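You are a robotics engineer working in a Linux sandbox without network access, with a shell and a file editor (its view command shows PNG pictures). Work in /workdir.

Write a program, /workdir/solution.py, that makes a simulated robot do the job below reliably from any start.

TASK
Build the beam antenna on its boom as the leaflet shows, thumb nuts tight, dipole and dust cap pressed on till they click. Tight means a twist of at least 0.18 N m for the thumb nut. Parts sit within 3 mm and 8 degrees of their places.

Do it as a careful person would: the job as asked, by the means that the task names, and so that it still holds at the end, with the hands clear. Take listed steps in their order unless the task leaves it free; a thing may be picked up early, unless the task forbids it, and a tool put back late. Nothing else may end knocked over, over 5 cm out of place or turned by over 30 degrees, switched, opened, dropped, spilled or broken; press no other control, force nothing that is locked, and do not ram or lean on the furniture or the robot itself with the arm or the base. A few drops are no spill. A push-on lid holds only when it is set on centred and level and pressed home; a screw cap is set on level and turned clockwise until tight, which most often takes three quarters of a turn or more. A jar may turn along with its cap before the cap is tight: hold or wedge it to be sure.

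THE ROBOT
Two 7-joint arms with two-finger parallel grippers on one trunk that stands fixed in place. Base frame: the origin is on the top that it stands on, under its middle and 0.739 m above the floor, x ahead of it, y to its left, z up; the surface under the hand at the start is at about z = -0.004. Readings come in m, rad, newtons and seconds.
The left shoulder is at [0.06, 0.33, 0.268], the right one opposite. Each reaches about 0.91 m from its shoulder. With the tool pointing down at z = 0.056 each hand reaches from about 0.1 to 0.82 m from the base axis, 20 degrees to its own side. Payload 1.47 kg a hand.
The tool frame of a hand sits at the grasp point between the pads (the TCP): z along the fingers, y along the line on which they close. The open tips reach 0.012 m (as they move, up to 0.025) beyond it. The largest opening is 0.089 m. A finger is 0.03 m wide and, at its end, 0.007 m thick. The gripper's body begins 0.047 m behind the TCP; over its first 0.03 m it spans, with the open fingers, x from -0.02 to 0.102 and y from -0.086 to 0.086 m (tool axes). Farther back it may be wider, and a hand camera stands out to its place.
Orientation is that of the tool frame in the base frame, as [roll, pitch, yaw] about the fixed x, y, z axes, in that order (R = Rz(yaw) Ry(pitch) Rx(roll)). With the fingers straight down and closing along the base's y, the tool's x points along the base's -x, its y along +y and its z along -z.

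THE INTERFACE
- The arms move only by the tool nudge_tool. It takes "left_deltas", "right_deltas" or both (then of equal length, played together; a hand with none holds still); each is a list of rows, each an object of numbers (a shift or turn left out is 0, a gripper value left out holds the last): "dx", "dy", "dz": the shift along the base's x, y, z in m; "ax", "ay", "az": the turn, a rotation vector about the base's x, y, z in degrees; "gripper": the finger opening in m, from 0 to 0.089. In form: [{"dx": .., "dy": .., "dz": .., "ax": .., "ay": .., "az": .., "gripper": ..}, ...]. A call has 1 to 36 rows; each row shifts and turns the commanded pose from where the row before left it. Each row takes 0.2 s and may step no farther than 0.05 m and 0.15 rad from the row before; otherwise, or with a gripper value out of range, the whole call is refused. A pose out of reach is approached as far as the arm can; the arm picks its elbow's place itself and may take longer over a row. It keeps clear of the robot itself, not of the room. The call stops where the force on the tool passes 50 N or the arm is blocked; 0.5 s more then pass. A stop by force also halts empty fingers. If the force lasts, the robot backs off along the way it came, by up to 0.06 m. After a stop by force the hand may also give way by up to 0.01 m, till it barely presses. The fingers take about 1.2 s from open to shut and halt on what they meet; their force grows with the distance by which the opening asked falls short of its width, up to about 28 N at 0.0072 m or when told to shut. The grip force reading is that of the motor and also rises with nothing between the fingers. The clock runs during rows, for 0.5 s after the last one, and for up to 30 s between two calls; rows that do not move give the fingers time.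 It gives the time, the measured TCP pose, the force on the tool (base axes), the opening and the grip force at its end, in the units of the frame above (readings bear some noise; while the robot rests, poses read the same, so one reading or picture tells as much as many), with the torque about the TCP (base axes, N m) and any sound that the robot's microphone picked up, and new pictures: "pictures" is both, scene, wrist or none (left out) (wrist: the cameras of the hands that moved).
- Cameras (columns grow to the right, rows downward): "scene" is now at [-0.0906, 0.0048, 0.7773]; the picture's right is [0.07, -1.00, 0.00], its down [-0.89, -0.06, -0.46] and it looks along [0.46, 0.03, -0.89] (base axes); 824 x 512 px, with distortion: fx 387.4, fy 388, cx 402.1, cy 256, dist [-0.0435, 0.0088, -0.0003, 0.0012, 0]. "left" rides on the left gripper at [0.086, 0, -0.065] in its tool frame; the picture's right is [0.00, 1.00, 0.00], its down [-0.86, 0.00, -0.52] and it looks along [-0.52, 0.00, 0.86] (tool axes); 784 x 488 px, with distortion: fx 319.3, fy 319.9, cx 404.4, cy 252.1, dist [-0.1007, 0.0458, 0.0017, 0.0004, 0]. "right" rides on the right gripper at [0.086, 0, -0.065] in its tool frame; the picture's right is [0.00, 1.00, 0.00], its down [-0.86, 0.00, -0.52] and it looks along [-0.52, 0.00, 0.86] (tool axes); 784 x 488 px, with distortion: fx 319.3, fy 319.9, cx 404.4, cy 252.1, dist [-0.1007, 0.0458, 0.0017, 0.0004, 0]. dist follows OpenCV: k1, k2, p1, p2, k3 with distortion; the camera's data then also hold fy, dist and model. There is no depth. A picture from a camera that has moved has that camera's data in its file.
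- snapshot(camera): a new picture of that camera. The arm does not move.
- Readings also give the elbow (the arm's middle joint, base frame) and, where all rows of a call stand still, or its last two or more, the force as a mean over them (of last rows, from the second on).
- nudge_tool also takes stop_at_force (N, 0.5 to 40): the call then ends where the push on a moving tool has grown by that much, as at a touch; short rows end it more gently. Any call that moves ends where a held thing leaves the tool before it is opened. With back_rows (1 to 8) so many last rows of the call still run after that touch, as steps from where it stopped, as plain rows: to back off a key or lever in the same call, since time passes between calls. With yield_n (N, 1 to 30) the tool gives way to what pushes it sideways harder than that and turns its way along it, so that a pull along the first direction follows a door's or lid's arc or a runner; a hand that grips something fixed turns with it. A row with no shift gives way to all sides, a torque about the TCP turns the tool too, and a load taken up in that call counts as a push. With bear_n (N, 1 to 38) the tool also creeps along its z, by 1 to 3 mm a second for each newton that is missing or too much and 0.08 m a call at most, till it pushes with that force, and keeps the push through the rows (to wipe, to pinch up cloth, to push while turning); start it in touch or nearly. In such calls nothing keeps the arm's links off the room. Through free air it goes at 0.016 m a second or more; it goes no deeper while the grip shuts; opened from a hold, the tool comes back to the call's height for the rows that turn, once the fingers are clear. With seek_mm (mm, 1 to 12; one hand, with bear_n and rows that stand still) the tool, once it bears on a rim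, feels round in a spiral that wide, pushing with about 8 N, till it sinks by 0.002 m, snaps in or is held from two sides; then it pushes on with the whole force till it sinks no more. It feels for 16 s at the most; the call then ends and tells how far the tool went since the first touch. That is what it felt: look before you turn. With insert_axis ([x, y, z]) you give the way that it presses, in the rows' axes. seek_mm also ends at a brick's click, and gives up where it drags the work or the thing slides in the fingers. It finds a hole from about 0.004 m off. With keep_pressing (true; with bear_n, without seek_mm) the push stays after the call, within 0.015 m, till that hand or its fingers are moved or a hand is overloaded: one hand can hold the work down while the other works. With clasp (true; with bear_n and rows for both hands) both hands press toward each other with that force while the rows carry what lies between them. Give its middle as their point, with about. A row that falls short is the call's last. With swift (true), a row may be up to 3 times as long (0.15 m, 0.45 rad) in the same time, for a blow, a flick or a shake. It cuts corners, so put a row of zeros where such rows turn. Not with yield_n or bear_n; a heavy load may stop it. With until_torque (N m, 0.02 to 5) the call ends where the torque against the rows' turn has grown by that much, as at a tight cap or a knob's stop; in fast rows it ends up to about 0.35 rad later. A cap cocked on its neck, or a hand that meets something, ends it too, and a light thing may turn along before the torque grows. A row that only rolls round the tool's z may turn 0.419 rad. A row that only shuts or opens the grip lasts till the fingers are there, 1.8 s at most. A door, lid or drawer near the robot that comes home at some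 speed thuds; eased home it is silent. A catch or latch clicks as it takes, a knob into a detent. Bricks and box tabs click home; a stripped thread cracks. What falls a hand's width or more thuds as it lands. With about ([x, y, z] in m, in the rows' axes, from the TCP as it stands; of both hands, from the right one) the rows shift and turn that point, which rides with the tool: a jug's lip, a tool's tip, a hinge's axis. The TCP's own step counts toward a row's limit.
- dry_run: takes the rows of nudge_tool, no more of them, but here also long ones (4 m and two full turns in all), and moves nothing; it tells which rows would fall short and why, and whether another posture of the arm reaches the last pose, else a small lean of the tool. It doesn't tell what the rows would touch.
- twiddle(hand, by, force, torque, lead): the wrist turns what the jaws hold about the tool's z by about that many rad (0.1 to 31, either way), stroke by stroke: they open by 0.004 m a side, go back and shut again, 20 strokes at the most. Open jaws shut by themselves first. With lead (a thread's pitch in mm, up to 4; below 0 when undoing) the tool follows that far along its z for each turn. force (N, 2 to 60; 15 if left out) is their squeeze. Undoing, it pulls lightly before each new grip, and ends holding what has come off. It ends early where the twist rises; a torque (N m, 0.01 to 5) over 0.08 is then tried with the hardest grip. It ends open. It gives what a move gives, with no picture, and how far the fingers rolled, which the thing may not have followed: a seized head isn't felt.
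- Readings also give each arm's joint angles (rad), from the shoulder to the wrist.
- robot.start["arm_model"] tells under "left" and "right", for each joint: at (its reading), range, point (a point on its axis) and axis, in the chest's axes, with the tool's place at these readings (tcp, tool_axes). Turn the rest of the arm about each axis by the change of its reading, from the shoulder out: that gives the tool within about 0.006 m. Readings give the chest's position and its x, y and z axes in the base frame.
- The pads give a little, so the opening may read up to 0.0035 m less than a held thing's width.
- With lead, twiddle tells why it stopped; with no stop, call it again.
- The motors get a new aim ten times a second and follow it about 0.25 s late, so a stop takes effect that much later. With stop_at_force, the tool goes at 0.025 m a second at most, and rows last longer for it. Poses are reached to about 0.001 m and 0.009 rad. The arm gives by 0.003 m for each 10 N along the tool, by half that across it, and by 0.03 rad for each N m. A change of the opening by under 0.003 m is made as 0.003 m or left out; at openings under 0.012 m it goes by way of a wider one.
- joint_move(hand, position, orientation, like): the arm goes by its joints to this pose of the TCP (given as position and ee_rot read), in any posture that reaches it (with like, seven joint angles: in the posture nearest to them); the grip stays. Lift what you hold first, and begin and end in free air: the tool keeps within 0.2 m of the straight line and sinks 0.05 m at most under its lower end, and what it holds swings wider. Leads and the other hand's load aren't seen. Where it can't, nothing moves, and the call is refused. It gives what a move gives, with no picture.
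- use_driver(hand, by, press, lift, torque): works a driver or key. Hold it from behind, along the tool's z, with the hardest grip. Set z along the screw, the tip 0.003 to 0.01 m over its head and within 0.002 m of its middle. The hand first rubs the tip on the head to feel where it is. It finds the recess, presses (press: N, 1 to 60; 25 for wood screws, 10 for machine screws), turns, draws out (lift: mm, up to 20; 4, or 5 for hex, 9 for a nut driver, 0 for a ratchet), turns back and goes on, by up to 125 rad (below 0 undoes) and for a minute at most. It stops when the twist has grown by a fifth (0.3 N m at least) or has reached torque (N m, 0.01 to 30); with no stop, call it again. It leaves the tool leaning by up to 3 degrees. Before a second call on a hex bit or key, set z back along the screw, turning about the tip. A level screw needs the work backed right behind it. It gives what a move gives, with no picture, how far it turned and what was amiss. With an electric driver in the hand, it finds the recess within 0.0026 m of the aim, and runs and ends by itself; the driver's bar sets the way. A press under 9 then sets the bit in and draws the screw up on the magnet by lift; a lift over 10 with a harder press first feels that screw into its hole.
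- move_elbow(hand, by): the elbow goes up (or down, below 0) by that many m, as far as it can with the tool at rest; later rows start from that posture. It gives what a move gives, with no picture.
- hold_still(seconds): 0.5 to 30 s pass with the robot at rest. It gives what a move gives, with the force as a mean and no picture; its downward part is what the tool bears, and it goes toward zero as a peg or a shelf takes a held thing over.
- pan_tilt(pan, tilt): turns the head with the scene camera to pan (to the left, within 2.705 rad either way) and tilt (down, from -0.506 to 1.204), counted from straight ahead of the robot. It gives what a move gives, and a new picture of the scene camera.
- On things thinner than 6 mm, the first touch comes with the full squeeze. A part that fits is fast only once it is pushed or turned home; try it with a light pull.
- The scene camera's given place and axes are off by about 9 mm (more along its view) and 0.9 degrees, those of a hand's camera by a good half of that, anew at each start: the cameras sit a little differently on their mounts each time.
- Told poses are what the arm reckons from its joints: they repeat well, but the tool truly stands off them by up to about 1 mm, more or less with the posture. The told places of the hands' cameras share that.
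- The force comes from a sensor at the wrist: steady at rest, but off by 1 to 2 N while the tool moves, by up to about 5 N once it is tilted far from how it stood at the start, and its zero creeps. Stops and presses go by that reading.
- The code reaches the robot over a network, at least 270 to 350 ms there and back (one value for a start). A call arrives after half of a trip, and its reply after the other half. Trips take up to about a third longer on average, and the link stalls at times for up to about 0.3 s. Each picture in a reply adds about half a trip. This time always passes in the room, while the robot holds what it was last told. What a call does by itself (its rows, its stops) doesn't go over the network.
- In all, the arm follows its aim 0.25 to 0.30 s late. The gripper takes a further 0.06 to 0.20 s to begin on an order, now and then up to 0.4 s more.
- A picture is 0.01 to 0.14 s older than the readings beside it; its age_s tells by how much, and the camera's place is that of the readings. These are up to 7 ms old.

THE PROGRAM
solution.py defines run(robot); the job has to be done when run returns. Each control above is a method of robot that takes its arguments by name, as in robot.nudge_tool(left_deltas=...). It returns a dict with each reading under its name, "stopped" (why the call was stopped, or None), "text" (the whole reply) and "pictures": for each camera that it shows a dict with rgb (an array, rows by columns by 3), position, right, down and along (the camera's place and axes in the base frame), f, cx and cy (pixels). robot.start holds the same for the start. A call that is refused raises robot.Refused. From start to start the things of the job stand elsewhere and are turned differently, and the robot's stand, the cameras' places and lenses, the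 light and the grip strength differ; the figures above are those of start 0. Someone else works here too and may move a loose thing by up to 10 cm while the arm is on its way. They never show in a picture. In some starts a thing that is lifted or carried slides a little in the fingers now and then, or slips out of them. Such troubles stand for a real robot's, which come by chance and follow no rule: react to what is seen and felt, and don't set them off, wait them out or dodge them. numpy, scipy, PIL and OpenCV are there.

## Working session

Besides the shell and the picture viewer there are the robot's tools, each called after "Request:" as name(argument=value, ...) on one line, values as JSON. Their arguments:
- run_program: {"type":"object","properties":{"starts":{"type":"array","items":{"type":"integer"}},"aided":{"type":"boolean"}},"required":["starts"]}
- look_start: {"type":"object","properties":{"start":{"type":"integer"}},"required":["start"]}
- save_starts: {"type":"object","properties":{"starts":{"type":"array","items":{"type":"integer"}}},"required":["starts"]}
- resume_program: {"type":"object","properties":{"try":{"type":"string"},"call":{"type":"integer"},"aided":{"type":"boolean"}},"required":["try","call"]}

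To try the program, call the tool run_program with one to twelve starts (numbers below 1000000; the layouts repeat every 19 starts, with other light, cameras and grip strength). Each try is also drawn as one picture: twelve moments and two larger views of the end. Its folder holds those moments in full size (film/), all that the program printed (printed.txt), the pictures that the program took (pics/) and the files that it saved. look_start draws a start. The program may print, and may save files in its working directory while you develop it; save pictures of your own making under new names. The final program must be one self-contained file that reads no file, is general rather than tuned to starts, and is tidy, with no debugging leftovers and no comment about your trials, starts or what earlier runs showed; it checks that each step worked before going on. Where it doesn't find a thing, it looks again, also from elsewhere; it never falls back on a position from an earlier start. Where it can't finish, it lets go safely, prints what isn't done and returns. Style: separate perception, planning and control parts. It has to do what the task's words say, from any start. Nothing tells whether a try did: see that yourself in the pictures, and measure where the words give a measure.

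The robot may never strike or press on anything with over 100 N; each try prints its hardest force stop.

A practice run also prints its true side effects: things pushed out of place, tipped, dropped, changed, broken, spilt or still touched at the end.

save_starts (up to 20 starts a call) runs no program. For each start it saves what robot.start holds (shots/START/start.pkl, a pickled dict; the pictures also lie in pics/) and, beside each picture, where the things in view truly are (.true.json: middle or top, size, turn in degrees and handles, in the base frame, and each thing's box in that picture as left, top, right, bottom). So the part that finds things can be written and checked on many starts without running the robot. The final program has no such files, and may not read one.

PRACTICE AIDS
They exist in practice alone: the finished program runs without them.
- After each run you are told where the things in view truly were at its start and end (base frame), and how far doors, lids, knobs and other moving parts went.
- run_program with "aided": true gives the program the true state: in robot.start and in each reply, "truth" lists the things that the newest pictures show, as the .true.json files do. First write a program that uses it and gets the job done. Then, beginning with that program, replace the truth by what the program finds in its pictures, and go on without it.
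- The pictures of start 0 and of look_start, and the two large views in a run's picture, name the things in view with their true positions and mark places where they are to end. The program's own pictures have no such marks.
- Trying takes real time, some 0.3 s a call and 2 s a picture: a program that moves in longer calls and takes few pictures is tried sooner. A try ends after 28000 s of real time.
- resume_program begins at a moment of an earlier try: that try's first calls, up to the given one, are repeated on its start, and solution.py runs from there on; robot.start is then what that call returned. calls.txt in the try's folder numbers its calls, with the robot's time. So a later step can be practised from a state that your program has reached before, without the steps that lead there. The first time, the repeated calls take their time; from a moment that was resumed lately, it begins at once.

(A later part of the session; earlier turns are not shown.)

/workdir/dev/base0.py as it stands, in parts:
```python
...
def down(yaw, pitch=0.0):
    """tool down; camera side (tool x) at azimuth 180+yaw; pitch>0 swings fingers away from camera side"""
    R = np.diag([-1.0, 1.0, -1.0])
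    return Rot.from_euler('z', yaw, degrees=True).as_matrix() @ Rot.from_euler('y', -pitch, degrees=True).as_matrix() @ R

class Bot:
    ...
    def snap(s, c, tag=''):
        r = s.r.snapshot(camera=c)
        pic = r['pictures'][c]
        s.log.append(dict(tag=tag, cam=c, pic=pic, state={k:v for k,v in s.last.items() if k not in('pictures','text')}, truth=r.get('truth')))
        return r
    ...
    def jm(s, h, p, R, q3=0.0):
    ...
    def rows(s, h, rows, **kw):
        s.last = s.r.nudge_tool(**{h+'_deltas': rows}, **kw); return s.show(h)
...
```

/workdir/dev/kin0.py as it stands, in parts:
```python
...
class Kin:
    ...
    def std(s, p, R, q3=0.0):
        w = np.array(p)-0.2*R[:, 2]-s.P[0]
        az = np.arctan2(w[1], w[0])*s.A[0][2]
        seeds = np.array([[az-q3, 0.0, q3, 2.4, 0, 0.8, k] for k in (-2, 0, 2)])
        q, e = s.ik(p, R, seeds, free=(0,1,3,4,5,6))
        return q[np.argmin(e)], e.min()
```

View /workdir/pics/v.png

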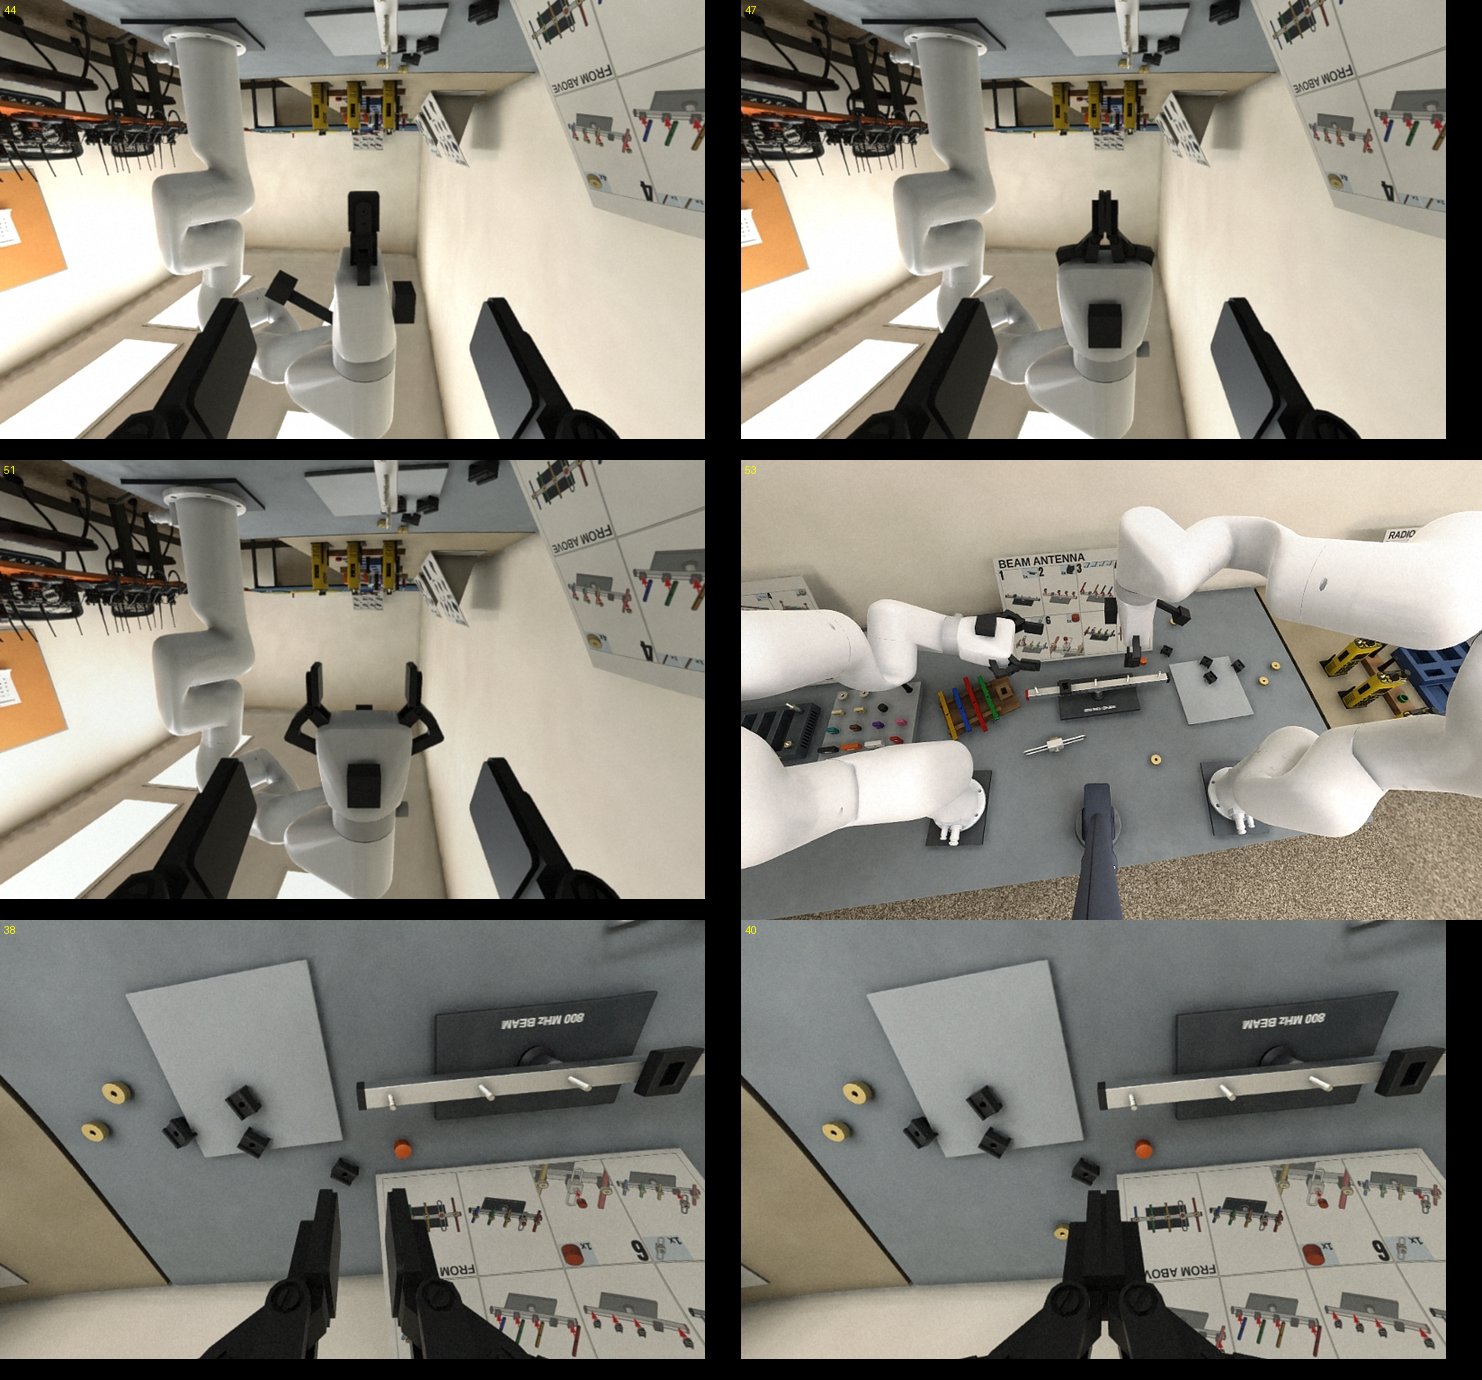

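```bash
cd /workdir; cat > dev/t1.py <<'EOF'
import numpy as np, pickle, glob
from scipy.spatial.transform import Rotation as Rot
np.set_printoptions(precision=2, suppress=True, linewidth=160)
def rel(st,h,p):
    R=Rot.from_euler('xyz',st[h+'_ee_rot']).as_matrix()
    C=np.stack([p['right'],p['down'],p['along']],1)
    N=np.array([[0,1,0],[-0.8555,0,-0.5178],[-0.5178,0,0.8555]]).T
    return 1000*R.T@(p['position']-st[h+'_position']), np.degrees(Rot.from_matrix(R.T@C@N.T).as_rotvec())
for f in glob.glob('runs/00[23]*/log.pkl'):
    for e in pickle.load(open(f,'rb'))[::2]:
        if e['cam']!='scene': print(e['cam'],*rel(e['state'],e['cam'],e['pic']))
for s in range(4):
    st=pickle.load(open(f'shots/{s}/start.pkl','rb'))
    print(s,*rel(st,'left',st['pictures']['left']),*rel(st,'right',st['pictures']['right']),st['pictures']['left']['dist'],st['pictures']['left']['cx'])
EOF
python3 dev/t1.py
```

```text
right [ 85.97   0.28 -62.35] [-0.23 -0.07 -0.04]
right [ 84.07   1.16 -63.39] [ 1.74 -0.08 -0.03]
right [ 85.74   0.11 -63.58] [-0.01  0.08 -0.02]
right [ 85.84   0.36 -62.63] [0.07 0.04 0.07]
right [ 85.79  -0.38 -62.7 ] [-0.05 -0.04 -0.03]
left [ 86.76  -0.66 -64.58] [-0.03 -0.07  0.03]
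left [ 86.66  -0.44 -63.98] [-0.15 -0.06 -0.09]
left [ 86.68  -1.   -64.08] [-0.02  0.08 -0.03]
left [ 87.17  -0.61 -64.48] [-0.01 -0.21  0.04]
right [ 85.8   -0.17 -63.1 ] [-0.09  0.09  0.04]
right [ 85.8   -0.17 -63.2 ] [-0.09  0.09  0.04]
left [ 86.59  -0.44 -64.69] [0.02 0.13 0.09]
left [ 86.64  -0.75 -64.47] [0.04 0.14 0.03]
0 [ 86.9   -0.57 -64.3 ] [-0.14  0.    0.  ] [ 85.6   -0.19 -63.  ] [-0.13 -0.    0.02] [-0.1   0.05  0.    0.    0.  ] 404.4
1 [ 86.57  -0.6  -64.57] [-0.03  0.08  0.  ] [ 85.4   -0.34 -63.1 ] [-0.06  0.05  0.  ] [-0.1   0.05  0.    0.    0.  ] 404.4
2 [ 86.77  -0.58 -64.57] [-0.1   0.07  0.1 ] [ 85.5  -0.3 -63.1] [-0.01  0.07  0.06] [-0.1   0.05  0.    0.    0.  ] 404.4
3 [ 86.8  -0.6 -64.4] [ 0.02 -0.03 -0.07] [ 85.5  -0.4 -63.3] [-0.   -0.   -0.02] [-0.1   0.05  0.    0.    0.  ] 404.4
```

```bash
cd /workdir; cat >> dev/base0.py <<'EOF'
    def jlook(s, h, target, dist, yaw, pitch=0.0, tag=''):
        R = down(yaw, pitch)
        cam = np.array(target) - dist*(R@np.array([-0.5177,0,0.8555]))
        if s.jm(h, cam - R@np.array([0.086,0,-0.065]), R):
            s.last = s.r.hold_still(seconds=0.5)
            return s.snap(h, tag)
EOF
cat dev/base0.py dev/kin0.py > solution.py; cat >> solution.py <<'EOF'
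def run(robot):
    b = Bot(robot)
    b.jm('left', [0.25,0.5,0.3], down(90))
    B=np.array([0.343,-0.012,0.06]); u=np.array([np.cos(np.radians(-84)),np.sin(np.radians(-84)),0])
    for h in ('right','left'):
        sg = 1 if h=='right' else -1
        for s,d,yaw,pitch in [(0,0.28,6,0),(0.1,0.2,6,0),(-0.1,0.2,6,0),(0,0.22,6,25),(0.1,0.17,6,35),(-0.1,0.17,6,35),(0,0.24,6,-20),(0,0.24,-50*sg,0),(0.08,0.2,-85*sg,0),(-0.08,0.2,-85*sg,0),(0,0.26,-130*sg,0),(0,0.26,-175*sg,0)]:
            b.jlook(h, B+s*u, d, yaw, pitch, 'boom')
        if h=='right':
            b.jm(h,[0.35,-0.3,0.2],down(180))
            for yaw,pitch in [(180,0),(100,0),(-90,0),(-90,35),(-20,0),(-20,35)]:
                b.jlook(h,[0.41,-0.38,0.01],0.17,yaw,pitch,'sad')
            for yaw,pitch in [(-90,0),(-90,30),(180,0),(90,0)]:
                b.jlook(h,[0.39,-0.51,0.0],0.15,yaw,pitch,'nut')
            b.jm(h,[0.2,-0.5,0.2],down(180))
            b.jm(h,[0.22,-0.15,0.1],down(180))
            for g in (0.089,0.07,0.05,0.03,0.015):
                b.rows(h,[{'gripper':g}]); b.snap(h,'finger')
            b.rows(h,[{'gripper':0.089}])
            b.jm(h,[0.3,-0.5,0.3],down(180))
        else:
            b.jm(h,[0.2,0.15,0.2],down(180))
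            for yaw,pitch in [(180,0),(90,0),(14,0),(14,-25),(-100,0),(-100,30)]:
                b.jlook(h,[0.198,0.104,0.008],0.19,yaw,pitch,'dip')
            b.jm(h,[0.3,0.3,0.2],down(-90))
            for yaw,pitch in [(-64,0),(-150,0),(116,0),(116,30),(26,0)]:
                b.jlook(h,[0.324,0.32,0.01],0.2,yaw,pitch,'rack')
            b.jm(h,[0.5,0.4,0.1],down(90))
            for g in (0.089,0.07,0.05,0.03,0.015):
                b.rows(h,[{'gripper':g}]); b.snap(h,'finger')
    b.jm('left', [0.1,0.6,0.3], down(180))
    b.jm('right', [0.1,-0.6,0.3], down(180))
    b.snap('scene')
    pickle.dump(b.log, open('log.pkl','wb'))
    print(' '*3000)
EOF
```

```text
(no output)
```

Request:
run_program(starts=[9,28], aided=true)

```text
start 9: the program ran to its end; ended at 241 s after 165 calls; force stops 0; side effects: none; picture: runs/004_start9/film.png
truly, at the start (base frame, m): element saddle middle [0.385, -0.336, 0.012], turned -63.0 degrees; red element middle [0.324, 0.329, 0.015], turned -64.0 degrees; element saddle middle [0.489, -0.224, 0.004], turned -33.0 degrees; gold element middle [0.291, 0.397, 0.015], turned -64.0 degrees; element saddle middle [0.424, -0.429, 0.008], turned 130.0 degrees; green element middle [0.341, 0.295, 0.015], turned -64.0 degrees; element saddle middle [0.438, -0.335, 0.012], turned 143.0 degrees; blue element middle [0.307, 0.363, 0.015], turned -64.0 degrees; thumb nut middle [0.151, -0.15, 0.0], turned -45.0 degrees; thumb nut middle [0.606, -0.266, 0.0], turned -108.0 degrees; thumb nut middle [0.423, -0.546, 0.0], turned -13.0 degrees; thumb nut middle [0.372, -0.493, 0.0], turned -39.0 degrees; loop dipole middle [0.198, 0.104, 0.008], turned 14.0 degrees; dust cap middle [0.456, -0.149, 0.001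], turned 152.0 degrees; parts board middle [0.356, -0.332, -0.003], turned -83.0 degrees; antenna leaflet middle [0.575, 0.035, 0.126], turned -85.0 degrees
truly, at the end (base frame, m): element saddle middle [0.385, -0.336, 0.012], turned -63.0 degrees; red element middle [0.324, 0.329, 0.015], turned -64.0 degrees; element saddle middle [0.489, -0.224, 0.004], turned -33.0 degrees; gold element middle [0.291, 0.397, 0.015], turned -64.0 degrees; green element middle [0.341, 0.295, 0.015], turned -64.0 degrees; element saddle middle [0.438, -0.335, 0.012], turned 143.0 degrees; blue element middle [0.307, 0.363, 0.015], turned -64.0 degrees; thumb nut middle [0.151, -0.15, 0.0], turned -45.0 degrees; thumb nut middle [0.606, -0.266, 0.0], turned -108.0 degrees; loop dipole middle [0.198, 0.104, 0.008], turned 14.0 degrees; dust cap middle [0.456, -0.149, 0.001], turned 152.0 degrees; steward radio middle [0.199, -0.761, 0.072], turned -81.0 degrees; orange link plug middle [0.204, 0.629, 0.016], turned -84.0 degrees; white link plug middle [0.21, 0.57, 0.016], turned -84.0 degrees; black link plug middle [0.197, 0.689, 0.016], turned -84.0 degrees; plan key middle [0.216, 0.51, 0.024], turned -84.0 degrees

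start 28: the program ran to its end; ended at 235 s after 165 calls; force stops 0; side effects: none; picture: runs/004_start28/film.png
truly, at the start (base frame, m): element saddle middle [0.385, -0.336, 0.018], turned -63.0 degrees; red element middle [0.324, 0.329, 0.022], turned -64.0 degrees; element saddle middle [0.489, -0.224, 0.01], turned -33.0 degrees; gold element middle [0.291, 0.397, 0.022], turned -64.0 degrees; element saddle middle [0.424, -0.429, 0.014], turned 130.0 degrees; green element middle [0.341, 0.295, 0.022], turned -64.0 degrees; element saddle middle [0.438, -0.335, 0.018], turned 143.0 degrees; blue element middle [0.307, 0.363, 0.022], turned -64.0 degrees; thumb nut middle [0.151, -0.15, 0.007], turned -45.0 degrees; thumb nut middle [0.606, -0.266, 0.007], turned -108.0 degrees; thumb nut middle [0.423, -0.546, 0.007], turned -13.0 degrees; thumb nut middle [0.372, -0.493, 0.007], turned -39.0 degrees; loop dipole middle [0.198, 0.104, 0.015], turned 14.0 degrees; dust cap middle [0.456, -0.149, 0.007], turned 152.0 degrees; antenna leaflet middle [0.575, 0.035, 0.132], turned -85.0 degrees; antenna boom middle [0.343, -0.012, 0.048], turned -84.0 degrees
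truly, at the end (base frame, m): element saddle middle [0.385, -0.336, 0.018], turned -63.0 degrees; red element middle [0.324, 0.329, 0.022], turned -64.0 degrees; element saddle middle [0.489, -0.224, 0.01], turned -33.0 degrees; gold element middle [0.291, 0.397, 0.022], turned -64.0 degrees; green element middle [0.341, 0.295, 0.022], turned -64.0 degrees; element saddle middle [0.438, -0.335, 0.018], turned 143.0 degrees; blue element middle [0.307, 0.363, 0.022], turned -64.0 degrees; thumb nut middle [0.151, -0.15, 0.007], turned -45.0 degrees; thumb nut middle [0.606, -0.266, 0.007], turned -108.0 degrees; loop dipole middle [0.198, 0.104, 0.015], turned 14.0 degrees; dust cap middle [0.456, -0.149, 0.007], turned 152.0 degrees; steward radio middle [0.199, -0.761, 0.078], turned -81.0 degrees; orange link plug middle [0.204, 0.629, 0.023], turned -84.0 degrees; white link plug middle [0.21, 0.57, 0.023], turned -84.0 degrees; black link plug middle [0.197, 0.689, 0.023], turned -84.0 degrees; plan key middle [0.216, 0.51, 0.031], turned -84.0 degrees
```

```bash
cd /workdir; ls runs; grep -v None runs/004*/printed.txt | cut -c1-300; ls runs/004*/pics/*.png | xargs -n1 basename | cut -c1-5| tr '\n' ' '; ls -l --time-style=full-iso runs/00[45]*/{solution.py,log.pkl}
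```

```text
002_start0
003_start9
004_start28
004_start9
runs/004_start28/printed.txt:REFUSED left [0.208 0.163 0.086] [ 0.48 -0.87  0.    3.23  0.76  0.77  1.32] it found no way there; nothing moved
runs/004_start28/printed.txt:                                                                                                                                                                                                                                                                               
runs/004_start9/printed.txt:REFUSED left [0.208 0.163 0.086] [ 0.48 -0.87  0.    3.23  0.75  0.77  1.32] it found no way there; nothing moved
runs/004_start9/printed.txt:                                                                                                                                                                                                                                                                                
000_l 000_r 000_s 005_r 008_r 012_r 016_r 019_r 023_r 027_r 031_r 034_r 038_r 042_r 045_r 050_r 054_r 058_r 062_r 066_r 070_r 074_r 077_r 081_r 085_r 090_r 092_r 094_r 097_r 099_r 105_l 109_l 112_l 116_l 119_l 123_l 126_l 130_l 133_l 137_l 140_l 143_l 148_l 152_l 155_l 158_l 162_l 167_l 171_l 174_l 177_l 181_l 184_l 186_l 188_l 190_l 193_l 196_s 000_l 000_r 000_s 005_r 008_r 012_r 016_r 020_r 023_r 027_r 031_r 034_r 038_r 042_r 045_r 050_r 054_r 058_r 062_r 066_r 070_r 074_r 077_r 081_r 085_r 090_r 092_r 094_r 097_r 099_r 105_l 109_l 112_l 116_l 119_l 123_l 126_l 130_l 133_l 137_l 140_l 144_l 148_l 152_l 155_l 158_l 162_l 167_l 171_l 174_l 177_l 181_l 184_l 186_l 188_l 190_l 193_l 196_s -rw-r--r-- 1 agent agent 63587607 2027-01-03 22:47:29.788236777 +0000 runs/004_start28/log.pkl
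-rw-r--r-- 1 agent agent     7270 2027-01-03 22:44:45.496176361 +0000 runs/004_start28/solution.py
-rw-r--r-- 1 agent agent 63587629 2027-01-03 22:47:32.768236920 +0000 runs/004_start9/log.pkl
-rw-r--r-- 1 agent agent     7270 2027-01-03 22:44:46.028983845 +0000 runs/004_start9/solution.py
```

```bash
cd /workdir; df -h . | tail -1; cat > dev/ba.py <<'EOF'
import numpy as np, pickle, cv2, sys
from scipy.spatial.transform import Rotation as Rot
from scipy.optimize import least_squares
np.set_printoptions(precision=2, suppress=True, linewidth=160)
def K(p): return np.array([[p['f'],0,p['cx']],[0,p['fy'],p['cy']],[0,0,1.]])
def und(p,uv):
    n=cv2.undistortPointsIter(np.array(uv,float).reshape(-1,1,2),K(p),p['dist'],None,None,(3,30,1e-9)).reshape(-1,2)
    return np.c_[n,np.ones(len(n))]
def CR(p): return Rot.from_matrix(np.stack([p['right'],p['down'],p['along']],1)).as_matrix()
def epi(Ra,ta,Rb,tb,a,b):
    A=a@Ra.T;B=b@Rb.T;t=tb-ta
    na=np.cross(t,B)@Ra; nb=np.cross(t,A)@Rb
    return 320*(na*a).sum(1)/np.sqrt((na[:,:2]**2).sum(1)+(nb[:,:2]**2).sum(1))
def calib(V,verbose=True):
    sift=cv2.SIFT_create(contrastThreshold=0.02,enable_precise_upscale=True)
    F=[]
    for p in V:
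        k,d=sift.detectAndCompute(cv2.cvtColor(p['rgb'],cv2.COLOR_RGB2GRAY),None)
        F.append((und(p,[x.pt for x in k]),d))
    M=[]
    for i in range(len(V)):
        for j in range(i):
            m=[a for a,b in cv2.BFMatcher().knnMatch(F[i][1],F[j][1],k=2) if a.distance<0.75*b.distance]
            if len(m)<5: continue
            a=F[i][0][[x.queryIdx for x in m]];b=F[j][0][[x.trainIdx for x in m]]
            e=epi(CR(V[i]),V[i]['position'],CR(V[j]),V[j]['position'],a,b)
            ok=(np.abs(e)<15)&(np.linalg.norm(a-b,axis=1)>0.01)
            idx=np.flatnonzero(ok)[::max(1,ok.sum()//80)]
            if len(idx)>=8: M.append((i,j,a[idx],b[idx]))
    R0=[CR(p) for p in V]
    def poses(x):
        out=[]
        for i,p in enumerate(V):
            d=x[:6]+(x[9+6*i:15+6*i] if len(x)>9 else 0)
            out.append((R0[i]@Rot.from_rotvec(np.radians(d[3:6])).as_matrix(),p['position']+R0[i]@d[:3]/1000))
        return out
    def res(x):
        P=poses(x)
        def sc(a):
            if len(x)==6: return a
            return np.c_[a[:,:2]*(1+x[6]/100)+x[7:9]/320,a[:,2]]
        r=[epi(*P[i],*P[j],sc(a),sc(b)) for i,j,a,b in M]
        r=np.concatenate(r); r=np.sign(r)*np.sqrt(np.log1p((r/sg)**2))*sg/0.3
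        pr=x[9:]/np.tile([0.3]*3+[0.05]*3,len(V)) if len(x)>9 else []
        return np.r_[r,pr]
    x=np.zeros(6)
    for sg in (5,1,0.5): x=least_squares(res,x).x
    print('pairs',len(M),'n',len(res(x)),'mount',x,'med',np.median(np.abs(res(x)))*0.3)
    y=least_squares(res,np.r_[x,0,0,0]).x; print(' with f,c',y,np.median(np.abs(res(y)))*0.3)
    z=least_squares(res,np.r_[y,np.zeros(6*len(V))],max_nfev=15).x; print(' free',z[:9],np.median(np.abs(res(z)))*0.3, 'per view sd',z[9:].reshape(-1,6).std(0))
    return x
if __name__=='__main__':
    out={}
    for r in ('004_start9','004_start28'):
        L=pickle.load(open(f'/workdir/runs/{r}/log.pkl','rb'))
        for h in ('right','left'):
            print(r,h); out[r,h]=calib([e['pic'] for e in L if e['cam']==h and e['tag']=='boom'])
    pickle.dump(out,open('/workdir/dev/mounts.pkl','wb'))
EOF
time python3 dev/ba.py
```

```text
/dev/vda        252G  1.7G   80G   3% /
004_start9 right
pairs 64 n 4434 mount [ 0.93 -1.45 -3.8  -0.31  0.24  0.59] med 0.3445077119037781
 with f,c [ 0.5  -1.75 -3.96 -0.19  0.16  0.59 -0.02  1.06  1.16] 0.33258269304542
 free [ 0.65 -1.3  -3.93 -0.29  0.19  0.65 -0.22  0.48  0.1 ] 0.19816464622105626 per view sd [0.15 0.25 0.15 0.04 0.03 0.02]
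004_start9 left
pairs 66 n 4847 mount [ 1.09 -3.59 -0.89 -0.06  0.09 -0.04] med 0.2698336398393866
 with f,c [ 0.53 -3.74 -0.96 -0.02  0.01 -0.04 -0.    1.11  0.55] 0.25401950240301796
 free [ 1.21 -2.86 -1.46  0.04  0.01 -0.01 -0.22  0.36  0.27] 0.17385933548338348 per view sd [0.19 0.17 0.18 0.04 0.03 0.02]
004_start28 right
pairs 63 n 2961 mount [4.18 0.21 4.16 0.15 0.37 0.11] med 0.2502497618436761
 with f,c [ 3.99  0.09  3.59  0.06  0.34  0.11 -0.28  0.46 -0.45] 0.24517435451952768
 free [ 4.   -0.08  4.07  0.14  0.29  0.28 -0.26  0.65  0.33] 0.19863108799460644 per view sd [0.08 0.19 0.12 0.03 0.04 0.04]
004_start28 left
pairs 62 n 3555 mount [ 0.26  1.26  8.6  -0.27  0.57  0.01] med 0.2777920863790455
 with f,c [ 0.15  1.04  7.97 -0.3   0.56  0.01 -0.27  0.18  0.23] 0.273836897191294
 free [ 0.25  0.93  8.45 -0.37  0.53 -0.13 -0.17  0.38  0.07] 0.19053032071605283 per view sd [0.13 0.31 0.22 0.06 0.03 0.02]
real	0m28.237s
user	0m41.107s
sys	0m0.512s
```

```bash
cd /workdir; cat > dev/ortho.py <<'EOF'
import numpy as np, pickle, cv2, sys
sys.path.insert(0,'/workdir/dev')
from ba import *
MOUNT=pickle.load(open('/workdir/dev/mounts.pkl','rb'))
def load(r):
    L=pickle.load(open(f'/workdir/runs/{r}/log.pkl','rb'))
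    for e in L:
        p=e['pic']; x=MOUNT.get((r,e['cam']),np.zeros(6)); R=CR(p)
        p['R']=R@Rot.from_rotvec(np.radians(x[3:6])).as_matrix(); p['t']=p['position']+R@x[:3]/1000
    return L
def proj(p,X):
    c=(X-p['t'])@p['R']
    return cv2.projectPoints(c.reshape(-1,3),np.zeros(3),np.zeros(3),K(p),p['dist'])[0].reshape(X.shape[:-1]+(2,))
def ortho(p,o,u,v,ur,vr,sc,grid=10,gamma=1):
    U,V=np.meshgrid(np.arange(ur[0],ur[1],1/sc),np.arange(vr[1],vr[0],-1/sc))
    X=np.array(o)+(U[...,None]*np.array(u)+V[...,None]*np.array(v))/1000
    uv=proj(p,X).astype(np.float32)
    im=cv2.remap(p['rgb'],uv[...,0],uv[...,1],cv2.INTER_CUBIC)
    im=(255*(im/255.)**gamma).astype(np.uint8)
    for a in range(-300,300,grid):
        for b in range(-300,300,grid):
            cv2.circle(im,(round((a-ur[0])*sc),round((vr[1]-b)*sc)),1,(255,0,255) if a==0 or b==0 else (0,255,255),-1)
        if a%(2*grid)==0:
            cv2.putText(im,str(a),(round((a-ur[0])*sc)-8,10),0,0.35,(255,255,0)); cv2.putText(im,str(a),(0,round((vr[1]-a)*sc)+3),0,0.35,(255,255,0))
    return im
def save(rows):
    R=[]
    for r in rows:
        h=max(i.shape[0] for i in r); R.append(np.hstack([np.pad(i,((0,h-i.shape[0]+2),(0,2),(0,0))) for i in r]))
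    w=max(i.shape[1] for i in R)
    cv2.imwrite('/workdir/pics/v.png',np.vstack([np.pad(i,((0,0),(0,w-i.shape[1]),(0,0))) for i in R])[...,::-1])
def axes(yaw):
    a=np.radians(yaw); return np.array([np.cos(a),np.sin(a),0]),np.array([-np.sin(a),np.cos(a),0]),np.array([0,0,1.])
EOF
cat > dev/t2.py <<'EOF'
from ortho import *
L=load('004_start9')
B=[e['pic'] for e in L if e['cam']=='left' and e['tag']=='boom']
D=[e['pic'] for e in L if e['tag']=='dip']
o=np.array([0.343,-0.012,-0.0068]);x,y,z=axes(-84)
rows=[[ortho(B[5],o,x,z,(-200,0),(40,105),4),ortho(B[4],o,x,z,(0,200),(40,105),4)],
 [ortho(B[2],o+0.066*z,x,y,(-200,0),(-30,30),4),ortho(B[1],o+0.066*z,x,y,(0,200),(-30,30),4)],
 [ortho(B[11],o+0.066*z,x,y,(-200,200),(-30,30),4)]]
o=np.array([0.198,0.104,0.008]);x,y,z=axes(14)
rows.append([ortho(D[3],o+0.009*z,y,-x,(-95,95),(-30,30),5),ortho(D[3],o+0.015*z,y,-x,(-30,30),(-30,30),5)])
rows.append([cv2.resize(d['rgb'][185:318,338:471],None,fx=3,fy=3,interpolation=cv2.INTER_CUBIC)[::-1,::-1] for d in (D[0],D[1],D[2],D[4])])
save(rows)
EOF
cd dev; python3 t2.py
```

```text
(no output)
```

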